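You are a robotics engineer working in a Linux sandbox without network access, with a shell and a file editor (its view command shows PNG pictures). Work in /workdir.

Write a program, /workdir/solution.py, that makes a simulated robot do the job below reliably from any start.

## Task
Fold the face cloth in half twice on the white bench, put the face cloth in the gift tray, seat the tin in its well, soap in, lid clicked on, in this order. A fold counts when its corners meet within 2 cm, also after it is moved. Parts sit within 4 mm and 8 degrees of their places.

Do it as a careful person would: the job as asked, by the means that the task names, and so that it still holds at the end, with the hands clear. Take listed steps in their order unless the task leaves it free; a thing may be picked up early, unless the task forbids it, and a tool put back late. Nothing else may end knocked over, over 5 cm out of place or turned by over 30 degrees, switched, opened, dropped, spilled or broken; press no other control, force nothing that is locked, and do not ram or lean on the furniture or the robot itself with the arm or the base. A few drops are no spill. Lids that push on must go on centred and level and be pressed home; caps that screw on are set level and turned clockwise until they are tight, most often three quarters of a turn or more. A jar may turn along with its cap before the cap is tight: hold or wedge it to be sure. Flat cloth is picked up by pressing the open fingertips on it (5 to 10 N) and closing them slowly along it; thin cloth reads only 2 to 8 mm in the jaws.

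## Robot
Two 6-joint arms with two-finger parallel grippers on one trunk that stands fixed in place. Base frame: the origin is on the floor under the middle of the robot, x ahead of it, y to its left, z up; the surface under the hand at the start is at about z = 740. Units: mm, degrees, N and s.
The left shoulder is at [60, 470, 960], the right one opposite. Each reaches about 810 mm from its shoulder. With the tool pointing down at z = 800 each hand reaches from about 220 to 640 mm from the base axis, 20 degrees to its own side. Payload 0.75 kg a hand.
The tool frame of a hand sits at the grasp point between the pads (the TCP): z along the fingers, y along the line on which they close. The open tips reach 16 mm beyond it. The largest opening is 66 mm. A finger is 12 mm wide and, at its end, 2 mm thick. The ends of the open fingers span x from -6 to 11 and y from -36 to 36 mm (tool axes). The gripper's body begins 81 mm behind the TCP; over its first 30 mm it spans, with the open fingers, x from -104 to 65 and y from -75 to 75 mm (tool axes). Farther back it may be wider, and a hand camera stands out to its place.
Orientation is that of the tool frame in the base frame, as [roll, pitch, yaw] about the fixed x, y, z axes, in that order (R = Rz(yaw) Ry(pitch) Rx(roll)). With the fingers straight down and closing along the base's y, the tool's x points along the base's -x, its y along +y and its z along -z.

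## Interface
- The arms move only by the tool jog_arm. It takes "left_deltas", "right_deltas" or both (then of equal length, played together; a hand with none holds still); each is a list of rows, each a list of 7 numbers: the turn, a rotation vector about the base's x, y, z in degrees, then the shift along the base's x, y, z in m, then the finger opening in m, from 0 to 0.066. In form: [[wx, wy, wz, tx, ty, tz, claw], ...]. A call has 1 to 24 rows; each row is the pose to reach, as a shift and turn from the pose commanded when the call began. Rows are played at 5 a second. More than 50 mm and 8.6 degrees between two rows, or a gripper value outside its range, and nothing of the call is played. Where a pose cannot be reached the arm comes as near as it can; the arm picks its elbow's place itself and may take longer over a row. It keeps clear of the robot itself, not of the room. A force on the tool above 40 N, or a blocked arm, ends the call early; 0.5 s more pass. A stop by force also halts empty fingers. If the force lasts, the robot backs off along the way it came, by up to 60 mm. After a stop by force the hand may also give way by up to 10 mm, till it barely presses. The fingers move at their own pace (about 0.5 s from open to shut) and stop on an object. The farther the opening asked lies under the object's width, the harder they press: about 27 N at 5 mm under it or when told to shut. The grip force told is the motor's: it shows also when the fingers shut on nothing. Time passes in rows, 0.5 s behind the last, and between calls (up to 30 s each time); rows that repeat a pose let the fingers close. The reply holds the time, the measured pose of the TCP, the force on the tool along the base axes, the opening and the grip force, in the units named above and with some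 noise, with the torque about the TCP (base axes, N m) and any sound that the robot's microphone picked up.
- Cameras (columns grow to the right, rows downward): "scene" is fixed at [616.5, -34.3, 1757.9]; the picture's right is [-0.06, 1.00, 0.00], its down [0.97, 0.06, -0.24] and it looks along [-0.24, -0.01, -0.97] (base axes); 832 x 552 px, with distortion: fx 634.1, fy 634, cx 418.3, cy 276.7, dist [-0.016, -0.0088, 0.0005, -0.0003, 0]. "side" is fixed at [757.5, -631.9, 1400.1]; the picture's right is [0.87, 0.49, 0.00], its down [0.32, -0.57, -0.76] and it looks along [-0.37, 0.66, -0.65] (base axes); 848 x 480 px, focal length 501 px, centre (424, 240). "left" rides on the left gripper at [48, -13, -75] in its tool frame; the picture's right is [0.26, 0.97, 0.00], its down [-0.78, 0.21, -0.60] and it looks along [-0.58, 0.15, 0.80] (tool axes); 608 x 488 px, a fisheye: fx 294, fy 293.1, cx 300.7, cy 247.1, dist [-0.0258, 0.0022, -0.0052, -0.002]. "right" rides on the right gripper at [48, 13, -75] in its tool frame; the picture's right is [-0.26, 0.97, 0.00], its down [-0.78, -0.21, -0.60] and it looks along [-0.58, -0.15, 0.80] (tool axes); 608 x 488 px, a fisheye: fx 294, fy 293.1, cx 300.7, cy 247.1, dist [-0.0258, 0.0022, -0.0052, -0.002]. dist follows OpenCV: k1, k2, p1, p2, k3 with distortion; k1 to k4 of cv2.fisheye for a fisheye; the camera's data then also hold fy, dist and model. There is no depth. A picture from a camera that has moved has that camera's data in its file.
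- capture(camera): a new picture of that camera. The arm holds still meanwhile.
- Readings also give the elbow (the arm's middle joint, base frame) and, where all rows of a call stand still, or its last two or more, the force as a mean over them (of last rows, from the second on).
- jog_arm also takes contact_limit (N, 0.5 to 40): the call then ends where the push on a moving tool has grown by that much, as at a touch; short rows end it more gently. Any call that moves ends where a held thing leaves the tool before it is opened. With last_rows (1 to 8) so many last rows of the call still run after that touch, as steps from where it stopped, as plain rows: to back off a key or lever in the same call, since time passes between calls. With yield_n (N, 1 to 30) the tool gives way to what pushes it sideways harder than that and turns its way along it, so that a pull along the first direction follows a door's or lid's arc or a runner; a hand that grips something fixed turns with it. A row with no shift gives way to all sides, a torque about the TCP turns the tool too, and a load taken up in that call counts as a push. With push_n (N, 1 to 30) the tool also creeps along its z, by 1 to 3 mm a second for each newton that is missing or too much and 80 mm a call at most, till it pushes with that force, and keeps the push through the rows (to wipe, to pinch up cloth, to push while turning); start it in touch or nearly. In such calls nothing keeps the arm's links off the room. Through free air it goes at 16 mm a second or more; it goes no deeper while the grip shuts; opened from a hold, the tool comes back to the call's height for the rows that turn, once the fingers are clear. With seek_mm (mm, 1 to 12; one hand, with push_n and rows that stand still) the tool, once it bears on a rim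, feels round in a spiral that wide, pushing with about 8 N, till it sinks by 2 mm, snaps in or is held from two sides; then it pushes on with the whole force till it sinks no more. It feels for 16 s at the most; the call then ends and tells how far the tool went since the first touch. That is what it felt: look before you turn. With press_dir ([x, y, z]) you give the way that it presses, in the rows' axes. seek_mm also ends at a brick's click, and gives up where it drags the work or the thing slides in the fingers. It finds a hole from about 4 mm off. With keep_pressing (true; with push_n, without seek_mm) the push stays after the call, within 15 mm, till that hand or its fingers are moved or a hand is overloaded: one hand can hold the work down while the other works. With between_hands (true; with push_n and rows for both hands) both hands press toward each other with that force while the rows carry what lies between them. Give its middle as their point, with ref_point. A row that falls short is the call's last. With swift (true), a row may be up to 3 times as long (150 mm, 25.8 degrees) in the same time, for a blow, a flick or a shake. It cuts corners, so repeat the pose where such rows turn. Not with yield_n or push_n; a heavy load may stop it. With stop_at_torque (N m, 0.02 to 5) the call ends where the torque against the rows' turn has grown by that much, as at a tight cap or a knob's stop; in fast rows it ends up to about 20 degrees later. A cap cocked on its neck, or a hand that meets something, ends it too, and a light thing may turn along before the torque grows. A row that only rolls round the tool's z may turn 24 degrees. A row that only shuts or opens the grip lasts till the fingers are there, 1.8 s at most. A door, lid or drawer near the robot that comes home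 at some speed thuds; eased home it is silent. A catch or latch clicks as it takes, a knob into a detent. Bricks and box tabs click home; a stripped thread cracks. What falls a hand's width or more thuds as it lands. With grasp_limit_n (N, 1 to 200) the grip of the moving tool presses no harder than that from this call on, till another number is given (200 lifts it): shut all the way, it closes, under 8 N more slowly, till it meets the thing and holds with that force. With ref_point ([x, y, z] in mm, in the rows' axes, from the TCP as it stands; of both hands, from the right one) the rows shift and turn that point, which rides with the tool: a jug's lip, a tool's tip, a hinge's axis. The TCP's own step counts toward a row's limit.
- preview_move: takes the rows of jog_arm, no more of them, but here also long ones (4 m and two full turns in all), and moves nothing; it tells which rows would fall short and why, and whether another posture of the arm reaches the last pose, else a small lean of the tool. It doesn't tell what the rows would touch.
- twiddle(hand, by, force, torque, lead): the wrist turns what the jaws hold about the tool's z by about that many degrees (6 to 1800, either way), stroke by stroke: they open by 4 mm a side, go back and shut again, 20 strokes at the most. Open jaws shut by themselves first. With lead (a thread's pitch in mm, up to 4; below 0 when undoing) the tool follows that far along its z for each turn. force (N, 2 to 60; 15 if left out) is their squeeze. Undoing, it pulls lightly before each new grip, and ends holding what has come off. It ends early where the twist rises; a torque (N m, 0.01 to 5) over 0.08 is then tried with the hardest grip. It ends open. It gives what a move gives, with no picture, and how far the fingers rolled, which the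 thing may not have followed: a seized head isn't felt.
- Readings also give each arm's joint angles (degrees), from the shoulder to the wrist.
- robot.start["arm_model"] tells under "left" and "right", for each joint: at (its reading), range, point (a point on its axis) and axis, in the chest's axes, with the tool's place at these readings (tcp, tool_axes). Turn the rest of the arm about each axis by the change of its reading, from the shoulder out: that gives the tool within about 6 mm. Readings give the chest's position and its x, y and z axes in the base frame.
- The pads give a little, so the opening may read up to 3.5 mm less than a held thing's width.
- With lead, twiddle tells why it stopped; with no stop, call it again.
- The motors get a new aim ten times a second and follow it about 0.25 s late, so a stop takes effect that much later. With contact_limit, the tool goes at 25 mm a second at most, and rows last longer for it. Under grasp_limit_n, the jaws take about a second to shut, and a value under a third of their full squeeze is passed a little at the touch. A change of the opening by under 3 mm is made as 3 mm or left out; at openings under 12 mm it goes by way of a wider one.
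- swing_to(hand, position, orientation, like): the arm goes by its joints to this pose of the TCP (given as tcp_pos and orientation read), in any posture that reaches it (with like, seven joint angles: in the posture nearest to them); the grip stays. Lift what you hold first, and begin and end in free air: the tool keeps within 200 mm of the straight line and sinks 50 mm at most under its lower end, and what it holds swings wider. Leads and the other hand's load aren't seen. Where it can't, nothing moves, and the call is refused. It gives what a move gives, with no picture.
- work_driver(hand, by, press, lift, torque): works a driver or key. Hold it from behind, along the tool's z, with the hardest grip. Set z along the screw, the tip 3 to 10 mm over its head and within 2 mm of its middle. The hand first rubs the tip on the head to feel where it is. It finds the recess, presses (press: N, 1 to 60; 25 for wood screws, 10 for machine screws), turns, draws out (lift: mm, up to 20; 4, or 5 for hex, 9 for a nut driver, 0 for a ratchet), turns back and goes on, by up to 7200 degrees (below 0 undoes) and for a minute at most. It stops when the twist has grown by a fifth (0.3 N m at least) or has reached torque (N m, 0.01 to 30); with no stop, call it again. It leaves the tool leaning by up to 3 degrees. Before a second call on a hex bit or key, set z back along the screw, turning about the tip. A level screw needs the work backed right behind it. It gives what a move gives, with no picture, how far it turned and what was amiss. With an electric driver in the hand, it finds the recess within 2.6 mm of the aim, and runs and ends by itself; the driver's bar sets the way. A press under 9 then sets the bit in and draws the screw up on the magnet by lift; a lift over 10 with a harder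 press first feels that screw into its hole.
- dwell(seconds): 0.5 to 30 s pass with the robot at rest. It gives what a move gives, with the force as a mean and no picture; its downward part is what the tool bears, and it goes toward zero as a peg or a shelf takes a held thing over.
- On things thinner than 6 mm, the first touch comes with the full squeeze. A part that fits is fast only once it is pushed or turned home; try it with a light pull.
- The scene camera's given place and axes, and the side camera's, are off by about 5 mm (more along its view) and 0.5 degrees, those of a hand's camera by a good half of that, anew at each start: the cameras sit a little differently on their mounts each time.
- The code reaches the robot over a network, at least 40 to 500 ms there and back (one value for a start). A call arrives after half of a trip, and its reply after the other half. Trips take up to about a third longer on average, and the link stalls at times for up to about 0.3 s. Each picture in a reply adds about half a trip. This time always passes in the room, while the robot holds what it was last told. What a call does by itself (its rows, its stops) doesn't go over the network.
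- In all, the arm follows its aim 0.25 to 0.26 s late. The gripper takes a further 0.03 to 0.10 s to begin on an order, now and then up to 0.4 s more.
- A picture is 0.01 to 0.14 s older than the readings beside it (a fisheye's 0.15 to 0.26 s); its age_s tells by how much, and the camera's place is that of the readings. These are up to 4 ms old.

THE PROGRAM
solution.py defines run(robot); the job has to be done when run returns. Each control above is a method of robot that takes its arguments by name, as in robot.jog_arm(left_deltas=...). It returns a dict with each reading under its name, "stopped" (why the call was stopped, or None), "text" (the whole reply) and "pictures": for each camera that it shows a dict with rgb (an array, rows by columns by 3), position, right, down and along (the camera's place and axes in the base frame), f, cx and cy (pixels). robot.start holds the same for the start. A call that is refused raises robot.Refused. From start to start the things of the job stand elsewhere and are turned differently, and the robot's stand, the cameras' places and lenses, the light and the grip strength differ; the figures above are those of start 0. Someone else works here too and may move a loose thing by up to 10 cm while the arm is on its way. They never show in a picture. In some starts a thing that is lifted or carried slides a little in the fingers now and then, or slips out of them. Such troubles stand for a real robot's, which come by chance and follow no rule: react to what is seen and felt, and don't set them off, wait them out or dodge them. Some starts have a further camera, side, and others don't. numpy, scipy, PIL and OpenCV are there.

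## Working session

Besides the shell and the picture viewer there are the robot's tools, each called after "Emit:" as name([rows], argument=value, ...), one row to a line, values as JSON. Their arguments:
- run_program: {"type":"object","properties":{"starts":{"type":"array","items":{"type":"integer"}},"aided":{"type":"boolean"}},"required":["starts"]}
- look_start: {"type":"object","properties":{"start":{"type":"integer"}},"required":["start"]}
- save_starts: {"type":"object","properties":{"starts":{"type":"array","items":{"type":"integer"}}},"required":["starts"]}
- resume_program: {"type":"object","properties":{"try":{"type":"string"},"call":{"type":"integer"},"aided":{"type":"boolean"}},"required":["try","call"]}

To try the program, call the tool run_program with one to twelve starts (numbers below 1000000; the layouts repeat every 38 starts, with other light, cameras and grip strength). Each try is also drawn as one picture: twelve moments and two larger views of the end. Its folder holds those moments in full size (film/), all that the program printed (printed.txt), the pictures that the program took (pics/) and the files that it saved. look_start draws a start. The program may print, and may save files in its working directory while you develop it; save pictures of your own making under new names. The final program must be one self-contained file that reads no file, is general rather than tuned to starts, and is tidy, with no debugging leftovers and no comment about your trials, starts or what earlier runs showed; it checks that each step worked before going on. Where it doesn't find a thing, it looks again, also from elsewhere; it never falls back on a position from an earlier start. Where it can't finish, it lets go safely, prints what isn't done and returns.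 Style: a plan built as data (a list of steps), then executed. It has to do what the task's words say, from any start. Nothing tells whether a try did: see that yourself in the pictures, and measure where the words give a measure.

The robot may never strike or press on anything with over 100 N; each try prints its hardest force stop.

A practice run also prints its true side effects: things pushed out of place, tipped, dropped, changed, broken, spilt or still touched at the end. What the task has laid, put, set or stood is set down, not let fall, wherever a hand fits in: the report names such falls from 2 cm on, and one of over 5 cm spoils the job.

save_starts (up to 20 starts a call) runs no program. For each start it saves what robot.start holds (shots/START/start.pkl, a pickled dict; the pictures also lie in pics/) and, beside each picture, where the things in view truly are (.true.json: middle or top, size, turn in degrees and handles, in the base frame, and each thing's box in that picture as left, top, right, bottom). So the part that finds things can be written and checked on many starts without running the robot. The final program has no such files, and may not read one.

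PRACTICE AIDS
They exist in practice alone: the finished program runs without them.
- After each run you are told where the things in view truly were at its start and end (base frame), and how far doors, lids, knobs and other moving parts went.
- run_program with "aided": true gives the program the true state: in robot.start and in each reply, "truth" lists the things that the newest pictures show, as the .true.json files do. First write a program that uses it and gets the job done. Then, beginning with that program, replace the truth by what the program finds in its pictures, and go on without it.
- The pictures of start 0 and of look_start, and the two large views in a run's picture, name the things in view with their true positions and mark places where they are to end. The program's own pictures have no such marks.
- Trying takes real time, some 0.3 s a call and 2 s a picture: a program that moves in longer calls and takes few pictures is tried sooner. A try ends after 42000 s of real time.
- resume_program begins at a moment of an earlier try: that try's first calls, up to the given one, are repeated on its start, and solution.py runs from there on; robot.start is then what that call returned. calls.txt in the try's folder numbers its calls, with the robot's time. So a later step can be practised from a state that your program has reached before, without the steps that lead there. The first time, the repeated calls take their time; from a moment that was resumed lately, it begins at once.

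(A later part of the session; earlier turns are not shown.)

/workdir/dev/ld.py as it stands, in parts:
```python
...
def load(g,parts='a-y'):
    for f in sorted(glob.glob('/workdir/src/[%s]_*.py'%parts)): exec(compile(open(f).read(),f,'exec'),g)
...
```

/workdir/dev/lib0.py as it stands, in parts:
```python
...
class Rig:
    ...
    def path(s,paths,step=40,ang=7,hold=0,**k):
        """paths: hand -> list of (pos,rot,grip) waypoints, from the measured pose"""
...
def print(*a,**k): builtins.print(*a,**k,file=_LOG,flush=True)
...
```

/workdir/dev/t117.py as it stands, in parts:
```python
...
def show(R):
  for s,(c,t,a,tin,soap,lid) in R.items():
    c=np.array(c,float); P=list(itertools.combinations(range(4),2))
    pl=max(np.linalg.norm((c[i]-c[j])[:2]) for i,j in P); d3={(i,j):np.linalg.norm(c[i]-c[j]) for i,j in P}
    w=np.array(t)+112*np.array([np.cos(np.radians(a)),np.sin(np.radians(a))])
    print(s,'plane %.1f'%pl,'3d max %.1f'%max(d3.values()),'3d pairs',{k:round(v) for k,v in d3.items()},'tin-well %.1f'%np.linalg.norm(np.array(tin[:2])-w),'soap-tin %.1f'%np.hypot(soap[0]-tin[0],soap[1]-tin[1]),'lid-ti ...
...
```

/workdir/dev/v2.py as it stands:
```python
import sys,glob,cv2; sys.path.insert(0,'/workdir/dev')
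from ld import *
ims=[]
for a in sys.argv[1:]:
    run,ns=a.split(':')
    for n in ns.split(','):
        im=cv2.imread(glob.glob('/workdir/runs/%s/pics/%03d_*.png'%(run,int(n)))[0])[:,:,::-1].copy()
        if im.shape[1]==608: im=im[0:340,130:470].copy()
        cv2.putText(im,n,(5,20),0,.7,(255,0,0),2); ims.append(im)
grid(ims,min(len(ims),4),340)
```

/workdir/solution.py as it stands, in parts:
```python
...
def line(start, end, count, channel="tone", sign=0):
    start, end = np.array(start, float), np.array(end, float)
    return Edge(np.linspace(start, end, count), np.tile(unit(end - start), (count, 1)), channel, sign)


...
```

Emit:
run_program(starts=[272,273,274,275,276,277,278,279,280,281,282,283])

```text
start 272: the program ran to its end; ended at 420 s after 190 calls; force stops 0; side effects: none; picture: runs/077_start272/film.png
truly, at the start (base frame, mm): face cloth middle [519.0, -187.0, 743.0], its own corners [[384.0, -12.0, 743.0], [345.0, -311.0, 743.0], [646.0, -355.0, 743.0], [684.0, -56.0, 743.0]], 100% lying open; white bench top [680.0, 190.0, 740.0], turned -90.0 degrees; gift tray top [579.0, 236.0, 745.0], turned -94.0 degrees; gift tray middle [577.0, 199.0, 754.0], turned -94.0 degrees; soap tin middle [333.0, 311.0, 760.0], turned 63.0 degrees; round soap middle [366.0, 205.0, 758.0], turned 90.0 degrees; soap tin lid middle [315.0, 105.0, 751.0], turned 104.0 degrees; tin board middle [366.0, 205.0, 743.0], turned -90.0 degrees; folded yellow t-shirt middle [504.0, 556.0, 775.0], turned -89.0 degrees; folded yellow t-shirt middle [521.0, 561.0, 755.0], turned -91.0 degrees; shirt board middle [510.0, 560.0, 743.0], turned -90.0 degrees
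truly, at the end (base frame, mm): face cloth middle [575.0, 238.0, 758.0], its own corners [[518.0, 315.0, 755.0], [513.0, 311.0, 759.0], [517.0, 307.0, 770.0], [521.0, 316.0, 748.0]], 27% lying open; white bench top [680.0, 190.0, 740.0], turned -90.0 degrees; gift tray top [579.0, 234.0, 745.0], turned -94.0 degrees; gift tray middle [577.0, 197.0, 754.0], turned -94.0 degrees; soap tin middle [569.0, 85.0, 759.0], turned 140.0 degrees; round soap middle [569.0, 84.0, 760.0], turned 157.0 degrees; soap tin lid middle [569.0, 85.0, 770.0], turned -169.0 degrees; folded yellow t-shirt middle [504.0, 556.0, 775.0], turned -89.0 degrees; folded yellow t-shirt middle [521.0, 561.0, 755.0], turned -91.0 degrees; shirt board middle [510.0, 560.0, 743.0], turned -90.0 degrees; tin board middle [366.0, 205.0, 743.0], turned -90.0 degrees
All done.

start 273: the program ran to its end; ended at 327 s after 183 calls; force stops 0; side effects: none; picture: runs/077_start273/film.png
truly, at the start (base frame, mm): face cloth middle [561.0, -174.0, 743.0], its own corners [[403.0, -19.0, 743.0], [406.0, -321.0, 743.0], [710.0, -323.0, 743.0], [706.0, -21.0, 743.0]], 100% lying open; white bench top [680.0, 190.0, 740.0], turned -90.0 degrees; gift tray top [570.0, 228.0, 745.0], turned -99.0 degrees; gift tray middle [564.0, 191.0, 754.0], turned -99.0 degrees; soap tin middle [363.0, 273.0, 760.0], turned 89.0 degrees; round soap middle [361.0, 183.0, 758.0], turned 89.0 degrees; soap tin lid middle [316.0, 55.0, 750.0], turned -169.0 degrees; tin board middle [361.0, 183.0, 743.0], turned -91.0 degrees; folded yellow t-shirt middle [504.0, 556.0, 775.0], turned -89.0 degrees
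truly, at the end (base frame, mm): face cloth middle [573.0, 237.0, 759.0], its own corners [[515.0, 316.0, 752.0], [516.0, 319.0, 757.0], [526.0, 317.0, 767.0], [519.0, 301.0, 748.0]], 26% lying open; white bench top [680.0, 190.0, 740.0], turned -90.0 degrees; gift tray top [570.0, 228.0, 745.0], turned -100.0 degrees; gift tray middle [563.0, 191.0, 754.0], turned -100.0 degrees; soap tin middle [544.0, 81.0, 759.0], turned 23.0 degrees; round soap middle [544.0, 81.0, 760.0], turned 154.0 degrees; soap tin lid middle [544.0, 81.0, 770.0], turned -168.0 degrees; folded yellow t-shirt middle [504.0, 556.0, 775.0], turned -89.0 degrees; folded yellow t-shirt middle [521.0, 561.0, 755.0], turned -91.0 degrees; shirt board middle [510.0, 560.0, 743.0], turned -90.0 degrees; tin board middle [361.0, 184.0, 743.0], turned -91.0 degrees
All done.

start 274: the program ran to its end; ended at 350 s after 198 calls; force stops 0; side effects: none; picture: runs/077_start274/film.png
truly, at the start (base frame, mm): face cloth middle [515.0, -216.0, 743.0], its own corners [[352.0, -65.0, 743.0], [365.0, -367.0, 743.0], [668.0, -361.0, 743.0], [656.0, -59.0, 743.0]], 100% lying open; white bench top [680.0, 190.0, 740.0], turned -90.0 degrees; gift tray top [564.0, 229.0, 745.0], turned -83.0 degrees; gift tray middle [569.0, 191.0, 754.0], turned -83.0 degrees; soap tin middle [286.0, 289.0, 756.0], turned -81.0 degrees; round soap middle [351.0, 195.0, 758.0], turned 90.0 degrees; soap tin lid middle [317.0, 109.0, 752.0], turned -119.0 degrees; tin board middle [351.0, 195.0, 743.0], turned -90.0 degrees
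truly, at the end (base frame, mm): face cloth middle [557.0, 228.0, 758.0], its own corners [[489.0, 291.0, 752.0], [478.0, 290.0, 757.0], [485.0, 291.0, 768.0], [494.0, 294.0, 748.0]], 27% lying open; white bench top [680.0, 190.0, 740.0], turned -90.0 degrees; gift tray top [559.0, 216.0, 745.0], turned -85.0 degrees; gift tray middle [562.0, 179.0, 754.0], turned -85.0 degrees; soap tin middle [570.0, 67.0, 759.0], turned 23.0 degrees; round soap middle [568.0, 66.0, 760.0], turned 151.0 degrees; soap tin lid middle [570.0, 67.0, 770.0], turned -38.0 degrees; folded yellow t-shirt middle [504.0, 556.0, 775.0], turned -89.0 degrees; folded yellow t-shirt middle [521.0, 561.0, 755.0], turned -91.0 degrees; shirt board middle [510.0, 560.0, 743.0], turned -90.0 degrees; tin board middle [351.0, 195.0, 743.0], turned -90.0 degrees
All done.

start 275: the program ran to its end; ended at 320 s after 170 calls; force stops 0; side effects: none; picture: runs/077_start275/film.png
truly, at the start (base frame, mm): face cloth middle [456.0, -69.0, 743.0], its own corners [[299.0, 87.0, 743.0], [300.0, -215.0, 743.0], [604.0, -219.0, 743.0], [602.0, 83.0, 743.0]], 100% lying open; white bench top [630.0, 290.0, 740.0], turned -90.0 degrees; gift tray top [521.0, 356.0, 745.0], turned -91.0 degrees; gift tray middle [520.0, 318.0, 754.0], turned -91.0 degrees; soap tin middle [289.0, 445.0, 759.0], turned -29.0 degrees; round soap middle [316.0, 305.0, 758.0], turned 90.0 degrees; soap tin lid middle [274.0, 185.0, 751.0], turned -123.0 degrees; tin board middle [316.0, 305.0, 743.0], turned -90.0 degrees; folded yellow t-shirt middle [454.0, 656.0, 775.0], turned -89.0 degrees; folded yellow t-shirt middle [471.0, 661.0, 755.0], turned -91.0 degrees; shirt board middle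 [460.0, 660.0, 743.0], turned -90.0 degrees
truly, at the end (base frame, mm): face cloth middle [518.0, 356.0, 758.0], its own corners [[462.0, 428.0, 754.0], [448.0, 425.0, 758.0], [461.0, 433.0, 767.0], [462.0, 431.0, 748.0]], 28% lying open; white bench top [630.0, 290.0, 740.0], turned -90.0 degrees; gift tray top [520.0, 356.0, 745.0], turned -91.0 degrees; gift tray middle [519.0, 318.0, 754.0], turned -91.0 degrees; soap tin middle [516.0, 207.0, 759.0], turned 5.0 degrees; round soap middle [517.0, 208.0, 760.0], turned 176.0 degrees; soap tin lid middle [516.0, 207.0, 770.0], turned -24.0 degrees; folded yellow t-shirt middle [454.0, 656.0, 775.0], turned -89.0 degrees; tin board middle [316.0, 305.0, 743.0], turned -90.0 degrees; folded yellow t-shirt middle [471.0, 661.0, 755.0], turned -91.0 degrees; shirt board middle [460.0, 660.0, 743.0], turned -90.0 degrees
All done.

start 276: the program ran to its end; ended at 323 s after 177 calls; force stops 0; side effects: none; picture: runs/077_start276/film.png
truly, at the start (base frame, mm): face cloth middle [541.0, -204.0, 743.0], its own corners [[408.0, -27.0, 743.0], [366.0, -326.0, 743.0], [665.0, -374.0, 743.0], [707.0, -75.0, 743.0]], 100% lying open; white bench top [680.0, 190.0, 740.0], turned -90.0 degrees; gift tray top [573.0, 240.0, 745.0], turned -90.0 degrees; gift tray middle [573.0, 202.0, 754.0], turned -90.0 degrees; soap tin middle [324.0, 330.0, 760.0], turned 124.0 degrees; round soap middle [366.0, 205.0, 758.0], turned 90.0 degrees; soap tin lid middle [343.0, 114.0, 752.0], turned -164.0 degrees; tin board middle [366.0, 205.0, 743.0], turned -90.0 degrees
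truly, at the end (base frame, mm): face cloth middle [575.0, 241.0, 760.0], its own corners [[524.0, 318.0, 754.0], [509.0, 316.0, 759.0], [518.0, 322.0, 768.0], [515.0, 309.0, 748.0]], 27% lying open; white bench top [680.0, 190.0, 740.0], turned -90.0 degrees; gift tray top [572.0, 240.0, 745.0], turned -91.0 degrees; gift tray middle [572.0, 203.0, 754.0], turned -91.0 degrees; soap tin middle [569.0, 91.0, 759.0], turned -161.0 degrees; round soap middle [571.0, 92.0, 760.0], turned 155.0 degrees; soap tin lid middle [569.0, 91.0, 770.0], turned -87.0 degrees; folded yellow t-shirt middle [504.0, 556.0, 775.0], turned -89.0 degrees; folded yellow t-shirt middle [521.0, 561.0, 755.0], turned -91.0 degrees; shirt board middle [510.0, 560.0, 743.0], turned -90.0 degrees; tin board middle [366.0, 205.0, 743.0], turned -90.0 degrees
All done.

start 277: the program ran to its end; ended at 351 s after 175 calls; force stops 0; side effects: none; picture: runs/077_start277/film.png
truly, at the start (base frame, mm): face cloth middle [516.0, -167.0, 743.0], its own corners [[356.0, -14.0, 743.0], [363.0, -316.0, 743.0], [667.0, -314.0, 743.0], [659.0, -12.0, 743.0]], 100% lying open; white bench top [680.0, 190.0, 740.0], turned -90.0 degrees; gift tray top [556.0, 244.0, 745.0], turned -86.0 degrees; gift tray middle [558.0, 207.0, 754.0], turned -86.0 degrees; soap tin middle [325.0, 339.0, 760.0], turned -92.0 degrees; round soap middle [366.0, 205.0, 758.0], turned 90.0 degrees; soap tin lid middle [366.0, 115.0, 752.0], turned 90.0 degrees; tin board middle [366.0, 205.0, 743.0], turned -90.0 degrees; folded yellow t-shirt middle [504.0, 556.0, 775.0], turned -89.0 degrees
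truly, at the end (base frame, mm): face cloth middle [557.0, 248.0, 757.0], its own corners [[484.0, 309.0, 754.0], [480.0, 309.0, 759.0], [483.0, 311.0, 769.0], [485.0, 315.0, 748.0]], 27% lying open; white bench top [680.0, 190.0, 740.0], turned -90.0 degrees; gift tray top [555.0, 244.0, 745.0], turned -86.0 degrees; gift tray middle [558.0, 207.0, 754.0], turned -86.0 degrees; soap tin middle [565.0, 96.0, 759.0], turned -23.0 degrees; round soap middle [566.0, 96.0, 760.0], turned 154.0 degrees; soap tin lid middle [565.0, 96.0, 770.0], turned 143.0 degrees; folded yellow t-shirt middle [504.0, 556.0, 775.0], turned -89.0 degrees; folded yellow t-shirt middle [521.0, 561.0, 755.0], turned -91.0 degrees; shirt board middle [510.0, 560.0, 743.0], turned -90.0 degrees; tin board middle [366.0, 205.0, 743.0], turned -90.0 degrees
All done.

start 278: the program ran to its end; ended at 323 s after 177 calls; force stops 0; side effects: none; picture: runs/077_start278/film.png
truly, at the start (base frame, mm): face cloth middle [496.0, -126.0, 743.0], its own corners [[314.0, 1.0, 743.0], [368.0, -296.0, 743.0], [668.0, -248.0, 743.0], [614.0, 49.0, 743.0]], 100% lying open; white bench top [680.0, 240.0, 740.0], turned -90.0 degrees; gift tray top [584.0, 296.0, 745.0], turned -96.0 degrees; gift tray middle [580.0, 259.0, 754.0], turned -96.0 degrees; soap tin middle [366.0, 345.0, 760.0], turned 90.0 degrees; round soap middle [366.0, 255.0, 758.0], turned 90.0 degrees; soap tin lid middle [332.0, 175.0, 752.0], turned -69.0 degrees; tin board middle [366.0, 255.0, 743.0], turned -90.0 degrees; folded yellow t-shirt middle [504.0, 606.0, 775.0], turned -89.0 degrees; folded yellow t-shirt middle [521.0, 611.0, 755.0], turned -91.0 degrees; shirt board middle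 [510.0, 610.0, 743.0], turned -90.0 degrees
truly, at the end (base frame, mm): face cloth middle [583.0, 294.0, 759.0], its own corners [[527.0, 373.0, 756.0], [521.0, 370.0, 760.0], [535.0, 369.0, 771.0], [528.0, 372.0, 748.0]], 27% lying open; white bench top [680.0, 240.0, 740.0], turned -90.0 degrees; gift tray top [584.0, 297.0, 745.0], turned -96.0 degrees; gift tray middle [580.0, 259.0, 754.0], turned -96.0 degrees; soap tin middle [567.0, 148.0, 759.0], turned 160.0 degrees; round soap middle [567.0, 147.0, 760.0], turned 154.0 degrees; soap tin lid middle [567.0, 148.0, 770.0], turned 18.0 degrees; folded yellow t-shirt middle [504.0, 606.0, 775.0], turned -89.0 degrees; folded yellow t-shirt middle [521.0, 611.0, 755.0], turned -91.0 degrees; shirt board middle [510.0, 610.0, 743.0], turned -90.0 degrees; tin board middle [366.0, 255.0, 743.0], turned -90.0 degrees
All done.

start 279: the program ran to its end; ended at 358 s after 170 calls; force stops 0; side effects: none; picture: runs/077_start279/film.png
truly, at the start (base frame, mm): face cloth middle [450.0, -85.0, 743.0], its own corners [[250.0, 11.0, 743.0], [351.0, -273.0, 743.0], [639.0, -177.0, 743.0], [538.0, 107.0, 743.0]], 100% lying open; white bench top [630.0, 290.0, 740.0], turned -90.0 degrees; gift tray top [538.0, 345.0, 745.0], turned -96.0 degrees; gift tray middle [534.0, 308.0, 754.0], turned -96.0 degrees; soap tin middle [283.0, 389.0, 760.0], turned 67.0 degrees; round soap middle [313.0, 313.0, 758.0], turned 89.0 degrees; soap tin lid middle [292.0, 196.0, 752.0], turned 141.0 degrees; tin board middle [313.0, 313.0, 743.0], turned -91.0 degrees; folded yellow t-shirt middle [453.0, 656.0, 775.0], turned -89.0 degrees; folded yellow t-shirt middle [470.0, 661.0, 755.0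], turned -91.0 degrees; shirt board middle [460.0, 660.0, 743.0], turned -90.0 degrees
truly, at the end (base frame, mm): face cloth middle [539.0, 345.0, 759.0], its own corners [[481.0, 421.0, 754.0], [479.0, 421.0, 760.0], [491.0, 421.0, 771.0], [485.0, 421.0, 748.0]], 27% lying open; white bench top [630.0, 290.0, 740.0], turned -90.0 degrees; gift tray top [538.0, 346.0, 745.0], turned -97.0 degrees; gift tray middle [534.0, 308.0, 754.0], turned -97.0 degrees; soap tin middle [520.0, 197.0, 759.0], turned -22.0 degrees; round soap middle [519.0, 197.0, 760.0], turned 171.0 degrees; soap tin lid middle [520.0, 197.0, 770.0], turned 99.0 degrees; tin board middle [313.0, 313.0, 743.0], turned -91.0 degrees; folded yellow t-shirt middle [453.0, 656.0, 775.0], turned -89.0 degrees; folded yellow t-shirt middle [470.0, 661.0, 755.0], turned -91.0 degrees; shirt board middle [460.0, 660.0, 743.0], turned -90.0 degrees
All done.

start 280: the program ran to its end; ended at 345 s after 169 calls; force stops 0; side effects: none; picture: runs/077_start280/film.png
truly, at the start (base frame, mm): face cloth middle [570.0, -78.0, 743.0], its own corners [[424.0, 89.0, 743.0], [404.0, -212.0, 743.0], [707.0, -238.0, 743.0], [727.0, 63.0, 743.0]], 100% lying open; white bench top [730.0, 290.0, 740.0], turned -90.0 degrees; gift tray top [619.0, 330.0, 745.0], turned -83.0 degrees; gift tray middle [623.0, 292.0, 754.0], turned -83.0 degrees; soap tin middle [375.0, 446.0, 759.0], turned -20.0 degrees; round soap middle [416.0, 305.0, 758.0], turned 90.0 degrees; soap tin lid middle [383.0, 217.0, 752.0], turned -54.0 degrees; tin board middle [416.0, 305.0, 743.0], turned -90.0 degrees; folded yellow t-shirt middle [554.0, 656.0, 775.0], turned -89.0 degrees
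truly, at the end (base frame, mm): face cloth middle [619.0, 338.0, 759.0], its own corners [[550.0, 400.0, 754.0], [544.0, 403.0, 758.0], [550.0, 402.0, 770.0], [551.0, 400.0, 748.0]], 26% lying open; white bench top [730.0, 290.0, 740.0], turned -90.0 degrees; gift tray top [618.0, 330.0, 745.0], turned -83.0 degrees; gift tray middle [623.0, 293.0, 754.0], turned -83.0 degrees; soap tin middle [634.0, 182.0, 759.0], turned 4.0 degrees; round soap middle [633.0, 182.0, 760.0], turned 151.0 degrees; soap tin lid middle [634.0, 182.0, 770.0], turned 24.0 degrees; tin board middle [416.0, 305.0, 743.0], turned -90.0 degrees; folded yellow t-shirt middle [554.0, 656.0, 775.0], turned -89.0 degrees; folded yellow t-shirt middle [571.0, 661.0, 755.0], turned -91.0 degrees; shirt board middle [560.0, 660.0, 743.0], turned -90.0 degrees
All done.

start 281: the program ran to its end; ended at 307 s after 180 calls; force stops 0; side effects: none; picture: runs/077_start281/film.png
truly, at the start (base frame, mm): face cloth middle [480.0, -226.0, 743.0], its own corners [[315.0, -78.0, 743.0], [332.0, -380.0, 743.0], [636.0, -368.0, 743.0], [618.0, -66.0, 743.0]], 100% lying open; white bench top [680.0, 190.0, 740.0], turned -90.0 degrees; gift tray top [572.0, 248.0, 745.0], turned -85.0 degrees; gift tray middle [575.0, 211.0, 754.0], turned -85.0 degrees; soap tin middle [332.0, 336.0, 760.0], turned -1.0 degrees; round soap middle [349.0, 231.0, 758.0], turned 88.0 degrees; soap tin lid middle [347.0, 141.0, 752.0], turned 88.0 degrees; tin board middle [349.0, 231.0, 743.0], turned -92.0 degrees; folded yellow t-shirt middle [503.0, 556.0, 775.0], turned -89.0 degrees
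truly, at the end (base frame, mm): face cloth middle [566.0, 250.0, 758.0], its own corners [[503.0, 329.0, 755.0], [488.0, 309.0, 751.0], [500.0, 308.0, 769.0], [507.0, 332.0, 748.0]], 28% lying open; white bench top [680.0, 190.0, 740.0], turned -90.0 degrees; gift tray top [570.0, 250.0, 745.0], turned -85.0 degrees; gift tray middle [573.0, 213.0, 754.0], turned -85.0 degrees; soap tin middle [582.0, 102.0, 759.0], turned 70.0 degrees; round soap middle [581.0, 102.0, 760.0], turned 154.0 degrees; soap tin lid middle [582.0, 102.0, 770.0], turned 164.0 degrees; folded yellow t-shirt middle [503.0, 556.0, 775.0], turned -89.0 degrees; folded yellow t-shirt middle [520.0, 561.0, 755.0], turned -91.0 degrees; shirt board middle [510.0, 560.0, 743.0], turned -90.0 degrees; tin board middle [349.0, 231.0, 743.0], turned -92.0 degrees
All done.

start 282: the program ran to its end; ended at 353 s after 182 calls; force stops 0; side effects: none; picture: runs/077_start282/film.png
truly, at the start (base frame, mm): face cloth middle [510.0, -221.0, 743.0], its own corners [[323.0, -102.0, 743.0], [389.0, -397.0, 743.0], [687.0, -335.0, 743.0], [620.0, -41.0, 743.0]], 100% lying open; white bench top [680.0, 190.0, 740.0], turned -90.0 degrees; gift tray top [579.0, 231.0, 745.0], turned -102.0 degrees; gift tray middle [572.0, 195.0, 754.0], turned -102.0 degrees; soap tin middle [366.0, 295.0, 760.0], turned 90.0 degrees; round soap middle [366.0, 205.0, 758.0], turned 90.0 degrees; soap tin lid middle [317.0, 132.0, 751.0], turned 95.0 degrees; tin board middle [366.0, 205.0, 743.0], turned -90.0 degrees
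truly, at the end (base frame, mm): face cloth middle [582.0, 230.0, 759.0], its own corners [[531.0, 310.0, 754.0], [529.0, 314.0, 759.0], [536.0, 311.0, 771.0], [538.0, 309.0, 748.0]], 27% lying open; white bench top [680.0, 190.0, 740.0], turned -90.0 degrees; gift tray top [579.0, 232.0, 745.0], turned -102.0 degrees; gift tray middle [571.0, 195.0, 754.0], turned -102.0 degrees; soap tin middle [548.0, 86.0, 759.0], turned 143.0 degrees; round soap middle [548.0, 86.0, 760.0], turned 153.0 degrees; soap tin lid middle [548.0, 86.0, 770.0], turned -168.0 degrees; folded yellow t-shirt middle [504.0, 556.0, 775.0], turned -89.0 degrees; folded yellow t-shirt middle [521.0, 561.0, 755.0], turned -91.0 degrees; shirt board middle [510.0, 560.0, 743.0], turned -90.0 degrees; tin board middle [366.0, 205.0, 743.0], turned -90.0 degrees
All done.

start 283: the program ran to its end; ended at 375 s after 203 calls; force stops 0; side effects: none; picture: runs/077_start283/film.png
truly, at the start (base frame, mm): face cloth middle [486.0, -248.0, 743.0], its own corners [[281.0, -165.0, 743.0], [399.0, -442.0, 743.0], [681.0, -328.0, 743.0], [562.0, -51.0, 743.0]], 100% lying open; white bench top [630.0, 140.0, 740.0], turned -90.0 degrees; gift tray top [530.0, 193.0, 745.0], turned -90.0 degrees; gift tray middle [530.0, 156.0, 754.0], turned -90.0 degrees; soap tin middle [291.0, 289.0, 760.0], turned -168.0 degrees; round soap middle [316.0, 155.0, 758.0], turned 90.0 degrees; soap tin lid middle [300.0, 79.0, 752.0], turned -33.0 degrees; tin board middle [316.0, 155.0, 743.0], turned -90.0 degrees; folded yellow t-shirt middle [454.0, 506.0, 775.0], turned -89.0 degrees; folded yellow t-shirt middle [471.0, 511.0, 755.0], turned -91.0 degrees; shirt board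 middle [460.0, 510.0, 743.0], turned -90.0 degrees
truly, at the end (base frame, mm): face cloth middle [539.0, 203.0, 759.0], its own corners [[466.0, 268.0, 753.0], [464.0, 268.0, 758.0], [476.0, 270.0, 770.0], [476.0, 259.0, 748.0]], 27% lying open; white bench top [630.0, 140.0, 740.0], turned -90.0 degrees; gift tray top [530.0, 195.0, 745.0], turned -91.0 degrees; gift tray middle [530.0, 157.0, 754.0], turned -91.0 degrees; soap tin middle [528.0, 46.0, 759.0], turned 127.0 degrees; round soap middle [528.0, 48.0, 760.0], turned 170.0 degrees; soap tin lid middle [528.0, 46.0, 770.0], turned 24.0 degrees; folded yellow t-shirt middle [454.0, 506.0, 775.0], turned -89.0 degrees; folded yellow t-shirt middle [471.0, 511.0, 755.0], turned -91.0 degrees; shirt board middle [460.0, 510.0, 743.0], turned -90.0 degrees; tin board middle [316.0, 155.0, 743.0], turned -90.0 degrees
seat the tin in its well: move stopped: stopped in row 4 (left hand): the held thing left the tool; the commanded pose is now the measured one
seat the tin in its well: not achieved in this attempt
All done.
```

```bash
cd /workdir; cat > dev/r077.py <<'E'
import sys; sys.path.insert(0,'/workdir/dev')
import t117
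t117.show({
272:([[518,315,755],[513,311,759],[517,307,770],[521,316,748]],(577,197),-94,(569,85,759),(569,84,760),(569,85,770)),
273:([[515,316,752],[516,319,757],[526,317,767],[519,301,748]],(563,191),-100,(544,81,759),(544,81,760),(544,81,770)),
274:([[489,291,752],[478,290,757],[485,291,768],[494,294,748]],(562,179),-85,(570,67,759),(568,66,760),(570,67,770)),
275:([[462,428,754],[448,425,758],[461,433,767],[462,431,748]],(519,318),-91,(516,207,759),(517,208,760),(516,207,770)),
276:([[524,318,754],[509,316,759],[518,322,768],[515,309,748]],(572,203),-91,(569,91,759),(571,92,760),(569,91,770)),
277:([[484,309,754],[480,309,759],[483,311,769],[485,315,748]],(558,207),-86,(565,96,759),(566,96,760),(565,96,770)),
278:([[527,373,756],[521,370,760],[535,369,771],[528,372,748]],(580,259),-96,(567,148,759),(567,147,760),(567,148,770)),
279:([[481,421,754],[479,421,760],[491,421,771],[485,421,748]],(534,308),-97,(520,197,759),(519,197,760),(520,197,770)),
280:([[550,400,754],[544,403,758],[550,402,770],[551,400,748]],(623,293),-83,(634,182,759),(633,182,760),(634,182,770)),
281:([[503,329,755],[488,309,751],[500,308,769],[507,332,748]],(573,213),-85,(582,102,759),(581,102,760),(582,102,770)),
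282:([[531,310,754],[529,314,759],[536,311,771],[538,309,748]],(571,195),-102,(548,86,759),(548,86,760),(548,86,770)),
283:([[466,268,753],[464,268,758],[476,270,770],[476,259,748]],(530,157),-91,(528,46,759),(528,48,760),(528,46,770)),
})
E
python3 dev/r077.py; cat dev/t117.py | head -30; cmp solution.py dev/sol_077.py && echo same
```

```text
272 plane 9.8 3d max 24.1 3d pairs {(0, 1): 8, (0, 2): 17, (0, 3): 8, (1, 2): 12, (1, 3): 14, (2, 3): 24} tin-well 0.3 soap-tin 1.0 lid-tin 0.0 759 760 770
273 plane 18.2 3d max 25.8 3d pairs {(0, 1): 6, (0, 2): 19, (0, 3): 16, (1, 2): 14, (1, 3): 20, (2, 3): 26} tin-well 0.5 soap-tin 0.0 lid-tin 0.0 759 760 770
274 plane 16.5 3d max 22.1 3d pairs {(0, 1): 12, (0, 2): 16, (0, 3): 7, (1, 2): 13, (1, 3): 19, (2, 3): 22} tin-well 1.8 soap-tin 2.2 lid-tin 0.0 759 760 770
275 plane 15.3 3d max 19.1 3d pairs {(0, 1): 15, (0, 2): 14, (0, 3): 7, (1, 2): 18, (1, 3): 18, (2, 3): 19} tin-well 1.4 soap-tin 1.4 lid-tin 0.0 759 760 770
276 plane 15.1 3d max 24.0 3d pairs {(0, 1): 16, (0, 2): 16, (0, 3): 14, (1, 2): 14, (1, 3): 14, (2, 3): 24} tin-well 1.0 soap-tin 2.2 lid-tin 0.0 759 760 770
277 plane 7.8 3d max 21.5 3d pairs {(0, 1): 6, (0, 2): 15, (0, 3): 9, (1, 2): 11, (1, 3): 13, (2, 3): 21} tin-well 1.1 soap-tin 1.0 lid-tin 0.0 759 760 770
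278 plane 14.0 3d max 24.2 3d pairs {(0, 1): 8, (0, 2): 17, (0, 3): 8, (1, 2): 18, (1, 3): 14, (2, 3): 24} tin-well 1.3 soap-tin 1.0 lid-tin 0.0 759 760 770
279 plane 12.0 3d max 23.8 3d pairs {(0, 1): 6, (0, 2): 20, (0, 3): 7, (1, 2): 16, (1, 3): 13, (2, 3): 24} tin-well 0.4 soap-tin 1.0 lid-tin 0.0 759 760 770
280 plane 7.6 3d max 22.1 3d pairs {(0, 1): 8, (0, 2): 16, (0, 3): 6, (1, 2): 13, (1, 3): 13, (2, 3): 22} tin-well 2.7 soap-tin 1.0 lid-tin 0.0 759 760 770
281 plane 29.8 3d max 32.6 3d pairs {(0, 1): 25, (0, 2): 25, (0, 3): 9, (1, 2): 22, (1, 3): 30, (2, 3): 33} tin-well 1.0 soap-tin 1.0 lid-tin 0.0 759 760 770
282 plane 10.3 3d max 23.2 3d pairs {(0, 1): 7, (0, 2): 18, (0, 3): 9, (1, 2): 14, (1, 3): 15, (2, 3): 23} tin-well 0.6 soap-tin 0.0 lid-tin 0.0 759 760 770
283 plane 15.0 3d max 24.6 3d pairs {(0, 1): 5, (0, 2): 20, (0, 3): 14, (1, 2): 17, (1, 3): 18, (2, 3): 25} tin-well 1.0 soap-tin 2.0 lid-tin 0.0 759 760 770
import numpy as np, itertools
# start: corners, tray middle (x,y), tray turn, tin, soap, lid
R={
224:([[507,324,755],[503,321,762],[517,331,770],[504,324,748]],(557,209),-95,(545,98,759),(545,97,760),(545,98,770)),
225:([[548,355,757],[541,350,761],[553,353,771],[547,355,748]],(605,247),-92,(600,136,759),(601,135,760),(600,136,770)),
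226:([[487,331,756],[484,329,762],[495,333,771],[490,326,748]],(559,221),-88,(562,109,759),(564,110,760),(562,109,770)),
227:([[523,257,758],[517,252,762],[528,253,770],[524,258,748]],(570,145),-97,(555,34,759),(553,33,760),(555,34,770)),
228:([[514,319,758],[511,317,764],[520,316,770],[514,323,748]],(568,210),-95,(557,100,759),(556,101,760),(557,100,770)),
229:([[466,280,755],[465,280,761],[478,280,770],[466,278,748]],(530,171),-90,(528,60,759),(528,59,760),(528,60,770)),
230:([[498,417,757],[496,411,764],[506,416,772],[500,417,748]],(557,300),-95,(545,189,759),(546,187,760),(545,189,770)),
231:([[537,314,755],[536,317,761],[548,313,772],[538,306,748]],(575,198),-105,(545,90,759),(544,90,760),(545,90,770)),
232:([[501,420,753],[494,416,755],[503,417,770],[504,418,748]],(564,311),-90,(563,199,759),(562,198,760),(563,199,770)),
233:([[555,401,755],[551,398,759],[563,404,768],[555,396,748]],(623,290),-88,(625,177,759),(625,177,760),(625,177,770)),
234:([[524,319,754],[523,324,759],[531,322,769],[524,319,748]],(576,199),-94,(568,88,759),(568,87,760),(568,88,770)),
235:([[521,306,756],[511,304,759],[524,305,770],[521,300,748]],(564,193),-100,(545,82,759),(546,83,760),(545,82,770)),
}
def show(R):
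  for s,(c,t,a,tin,soap,lid) in R.items():
    c=np.array(c,float); P=list(itertools.combinations(range(4),2))
    pl=max(np.linalg.norm((c[i]-c[j])[:2]) for i,j in P); d3={(i,j):np.linalg.norm(c[i]-c[j]) for i,j in P}
    w=np.array(t)+112*np.array([np.cos(np.radians(a)),np.sin(np.radians(a))])
    print(s,'plane %.1f'%pl,'3d max %.1f'%max(d3.values()),'3d pairs',{k:round(v) for k,v in d3.items()},'tin-well %.1f'%np.linalg.norm(np.array(tin[:2])-w),'soap-tin %.1f'%np.hypot(soap[0]-tin[0],soap[1]-tin[1]),'lid-tin %.1f'%np.hypot(lid[0]-tin[0],lid[1]-tin[1]),tin[2],soap[2],lid[2])
if __name__=='__main__': show(R)
same
```

View /workdir/runs/077_start281/film.png

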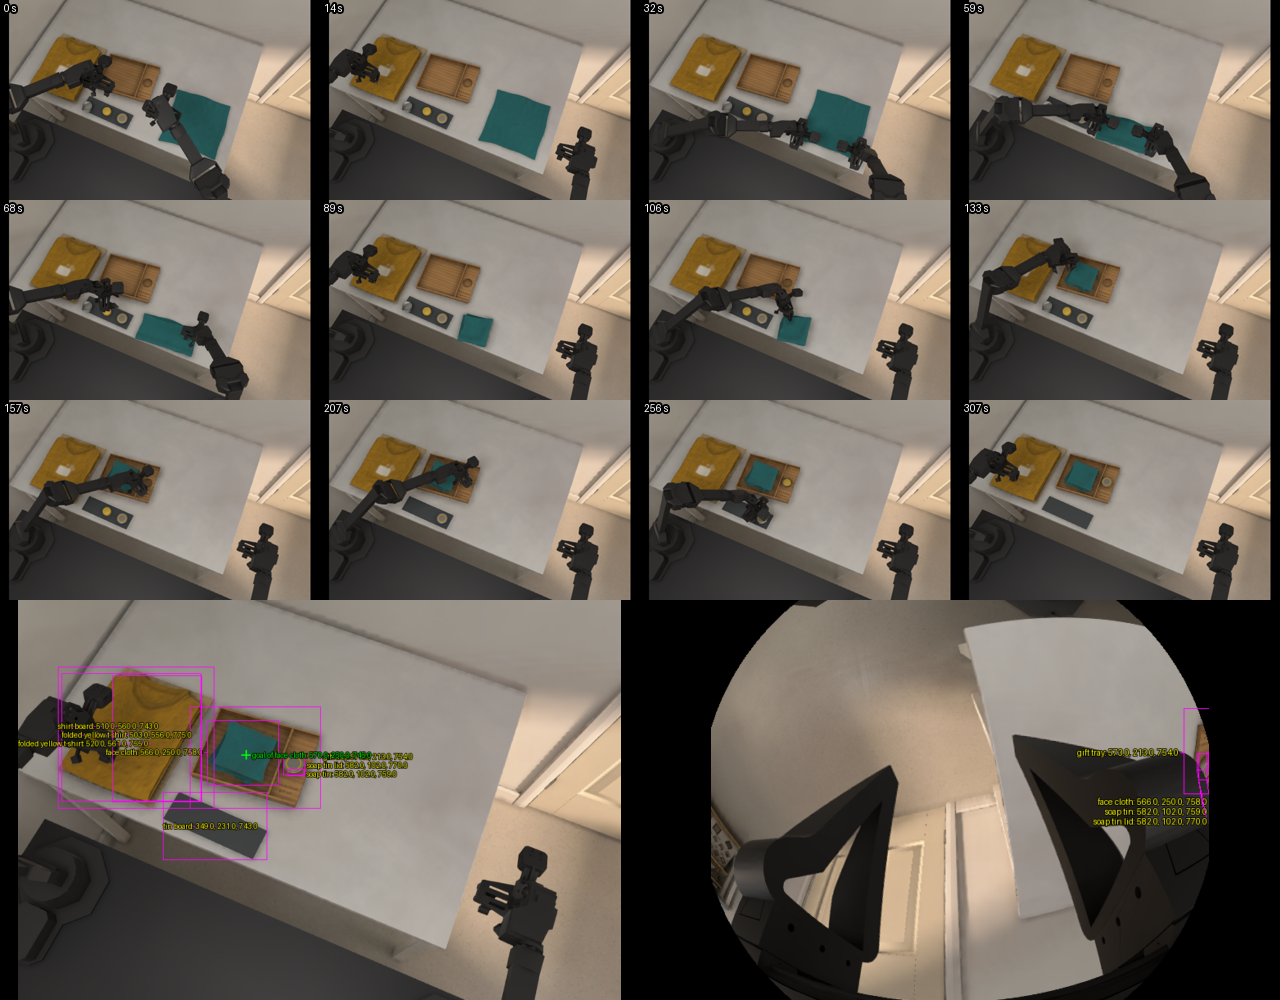

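```bash
cd /workdir; python3 - <<'E'
import glob,cv2,numpy as np,os
fs=sorted(glob.glob('runs/077_start274/pics/*_scene.png')); print([os.path.basename(f)[:3] for f in fs])
ims=[cv2.imread(f) for f in fs]
h=cv2.cvtColor(ims[-1],cv2.COLOR_BGR2HSV); m=((h[...,0]>75)&(h[...,0]<105)&(h[...,1]>90)); y,x=[int(np.median(a)) for a in np.nonzero(m)]
t=[]
for f,im in zip(fs,ims):
    c=im[max(y-100,0):y+100,max(x-160,0):x+100].copy(); cv2.line(c,(0,100),(260,100),(0,0,255),1); cv2.line(c,(60,0),(60,200),(0,0,255),1); cv2.putText(c,os.path.basename(f)[:3],(4,18),0,.6,(255,0,0),2); t.append(c)
while len(t)%5: t.append(t[0]*0)
cv2.imwrite('dev/img/a.png',np.vstack([np.hstack(t[i:i+5]) for i in range(0,len(t),5)]))
E
grep -nE "#" solution.py | grep -viE "^[0-9]+:# -{10}" | cut -c1-170 | head -60; grep -niE "start [0-9]|trial|debug|earlier run|layout|todo" solution.py; grep -nE "^import|^from" solution.py
```

```text
['000', '002', '012', '013', '022', '028', '039', '055', '056', '062', '077', '078', '083', '095', '104', '105', '142', '190']
15:WORK_AREA = (170.0, 930.0, -620.0, 640.0)   # x from, x to, y from, y to
19:EDGE_SLOPE = 0.008                          # least change per pixel that counts as an edge
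22:FINGERTIPS = (5.5, 0.0, 16.0)               # in the tool frame
24:REACH = 584.0                               # from shoulder to wrist
25:PLAY = np.array([0.2, 0.58, 0.44, 0.07, 0.09, 0.12])   # by how much each joint trails its command
27:# The tray in its own frame: x runs toward the end with the well.
33:TIN_TOP = 33.0                              # above the bench, when seated
34:TIN_BORE = 24.7                             # radius
35:LID_RISE = 3.2                              # of the lid's top above the tin's, when clicked on
36:LID_RING = (18.0, 22.0)                     # radii of the gold ring on the lid
245:# An edge shows in one channel of a view, as a rise (sign 1) or fall (-1) toward its right, or either way (0).
489:# A part's frame lies at the middle of its top. The fingertips take it at depth below that. In pictures, its tilts are
490:# allowed for one after the other, and a fit needs this much support. It goes into or onto a mouth this high above the
491:# bench with these edges. Lying anyhow, it is known by its rings (radius and depth, the two outer ones first), which
492:# have to match this well, and by its colours.
958:        self.free_spot = None       # a place on the bench that is clear once the cloth has gone
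959:        self.bottom_corner = None   # where the lowest of the folded cloth's four corners lies
960:        self.way_down = {}          # for each hand that holds something: poses that lead to a place for putting it down
961:        self.last_seen = {}         # for each part that has been sought: where its top was last seen or held
1111:CLOTH = 302.0         # side of the square
1112:LAYER = 4.5           # thickness, lying
1114:# A hem is pinched with the outer finger this far outside it. It unrolls forward when it is let go, so the fingers
1115:# stop short of the goal. The inner layers gain length in the second fold, and the upper ones creep forward when the
1116:# cloth is carried, which the shifts aside, the skew and the slack allow for.
1120:SKEW = {"left": -4.0, "right": 10.0}                                 # how much farther each hand takes the first hem
1121:SLACK = 2.0                                                          # how much nearer together they hold it than they found it
1122:ARC = ((136, 94), (96, 87), (60, 68), (32, 41), (12, 16), (0, 0))   # how far short of its goal and above it a hem travels
1226:    shallow = {hand: np.interp(rig.arms[hand].width, [2.65, 2.95], [15, 0]) for hand in HANDS}   # a thin hold unrolls less
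1249:    across = unit(corners[0] - corners[1])   # along the crease, which unlike the two hems is a single clear line
1257:    stagger = np.clip(np.ptp(hems @ across) - CLOTH + 1, 0, 14)   # the top layer hides so much of the goal
1294:#
1295:# The open corner, where all four layers end, has a frame: it lies at the tip of the lowest layer, with x along the diagonal.
1297:PIN = (54.0, 0.0, 14.5)                         # where the upper fingertip pins the layers
1300:GRIP_WIDTH = 10.0                               # of four layers in the jaws
1303:# Stations of the lower fingertip in that frame, with the slope of the fingers. Jaws that land steeper than they were
1304:# filled make up for the creep of the layers.
1414:CARRY_HEIGHT = 46.0   # of a part's foot above the bench
306:            trial = nudged(guess, step, pivot)
307:            return np.concatenate([((view.project(place(trial, points)) - found) * normals).sum(1)
6:import copy
7:from collections import namedtuple
8:from contextlib import suppress
9:from itertools import chain, product
11:import cv2
12:import numpy as np
```

View /workdir/dev/img/a.png

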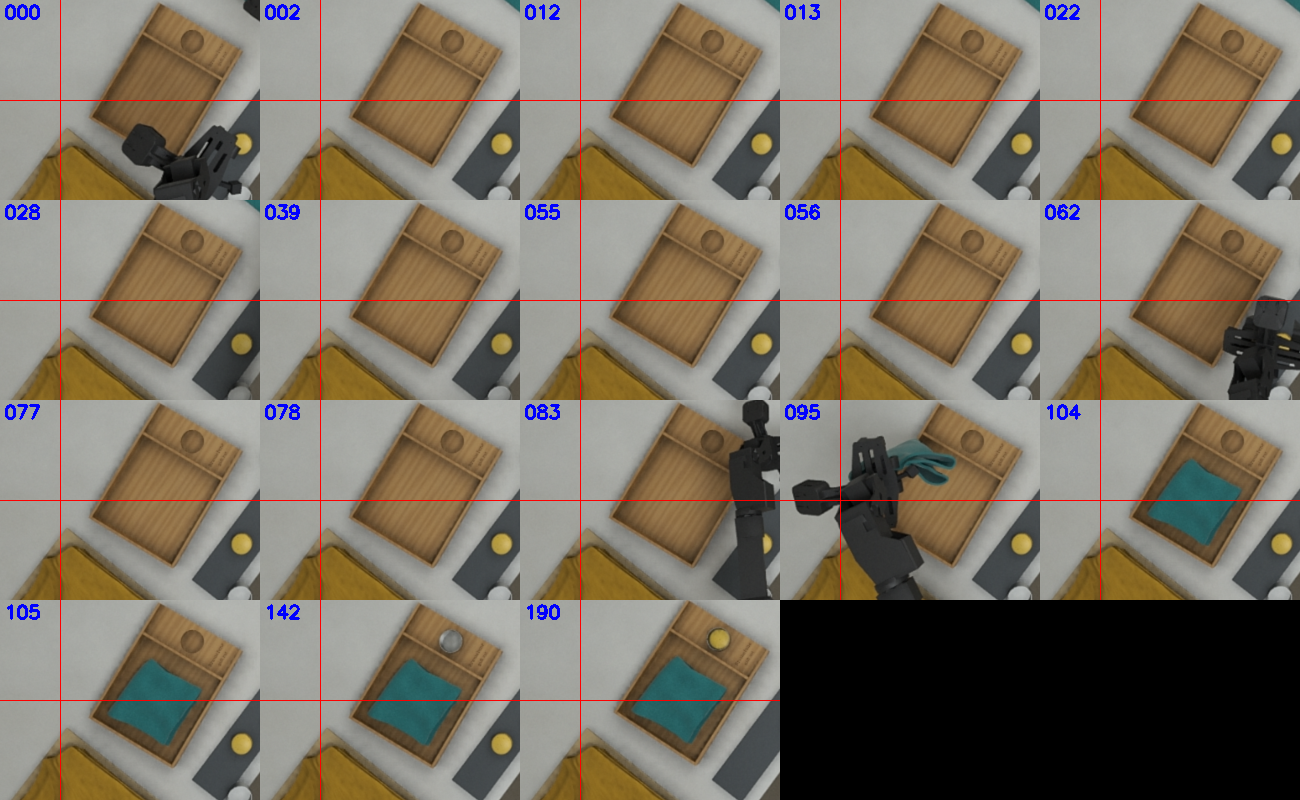

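```bash
cd /workdir; ls runs/077_start274/pics | grep png | sed -n '/^142/,/^20/p' | tr '\n' ' '; echo; sed -n 118,172p runs/077_start274/calls.txt | awk '{printf "%s:%s:%s ", $1,$2,substr($4,1,3)}'; echo; python3 dev/v2.py 077_start274:$(ls runs/077_start274/pics | grep left.png | cut -c1-3 | awk '$1>=138 && $1<=190' | tr '\n' ',' | sed 's/,$//')
```

```text
142_scene.png 144_left.png 147_left.png 153_left.png 159_left.png 163_left.png 169_left.png 175_left.png 180_left.png 190_scene.png 192_left.png 195_left.png 201_left.png 
118:201.0:cap 119:205.8:jog 120:205.9:cap 121:207.0:jog 122:209.4:jog 123:209.6:cap 124:211.3:jog 125:213.1:jog 126:214.5:jog 127:219.8:jog 128:219.9:cap 129:222.4:jog 130:225.1:jog 131:227.7:jog 132:230.3:jog 133:230.4:cap 134:232.3:jog 135:234.2:jog 136:235.4:jog 137:235.5:cap 138:238.1:jog 139:240.7:jog 140:243.3:jog 141:245.9:jog 142:246.0:cap 143:248.8:jog 144:251.4:jog 145:254.1:jog 146:256.7:jog 147:256.8:cap 148:258.8:jog 149:260.3:jog 150:261.7:jog 151:262.9:jog 152:263.0:cap 153:265.6:jog 154:268.2:jog 155:270.8:jog 156:276.4:jog 157:278.1:jog 158:279.3:jog 159:282.8:jog 160:282.9:cap 161:287.9:jog 162:288.0:cap 163:289.0:jog 164:291.5:jog 165:291.6:cap 166:293.1:jog 167:294.6:jog 168:296.0:jog 169:300.8:jog 170:300.9:cap 171:304.0:jog 172:306.6:jog 
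```

View /workdir/dev/img/a.png

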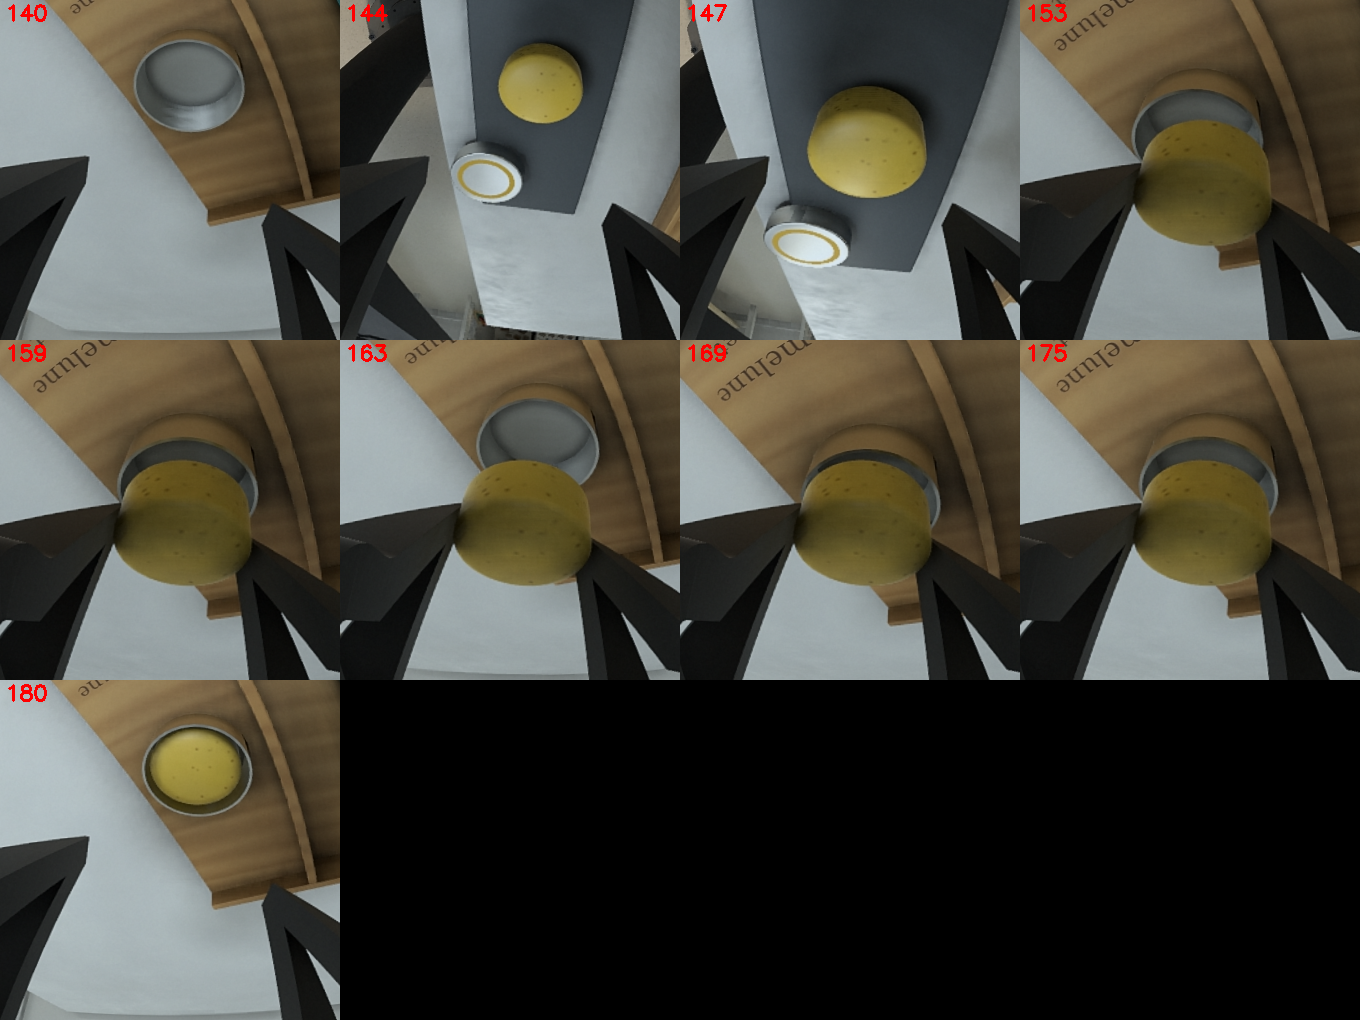

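```bash
cd /workdir; for n in 159 163 169 175 180; do python3 -c "
import json;d=json.load(open('runs/077_start274/pics/${n}_left.json'));print($n,[round(x,1) for x in d['position']],[round(x,3) for x in d['along']])"; done; python3 -c "
import json,glob
for f in sorted(glob.glob('runs/077_start274/pics/1[23]*_left.json')): d=json.load(open(f));print(f[-13:-10],[round(x,1) for x in d['position']],[round(x,3) for x in d['along']])"
```

```text
159 [514.8, 117.5, 851.5] [0.759, -0.42, -0.497]
163 [516.8, 114.9, 876.6] [0.763, -0.426, -0.487]
169 [511.6, 117.2, 850.2] [0.756, -0.417, -0.505]
175 [514.1, 117.7, 853.2] [0.759, -0.421, -0.497]
180 [519.7, 112.6, 897.2] [0.749, -0.412, -0.519]
125 [511.4, 120.8, 839.2] [0.759, -0.421, -0.497]
127 [508.9, 121.9, 839.2] [0.774, -0.425, -0.469]
132 [510.1, 122.2, 837.8] [0.772, -0.432, -0.466]
134 [507.3, 121.9, 844.6] [0.792, -0.438, -0.425]
```

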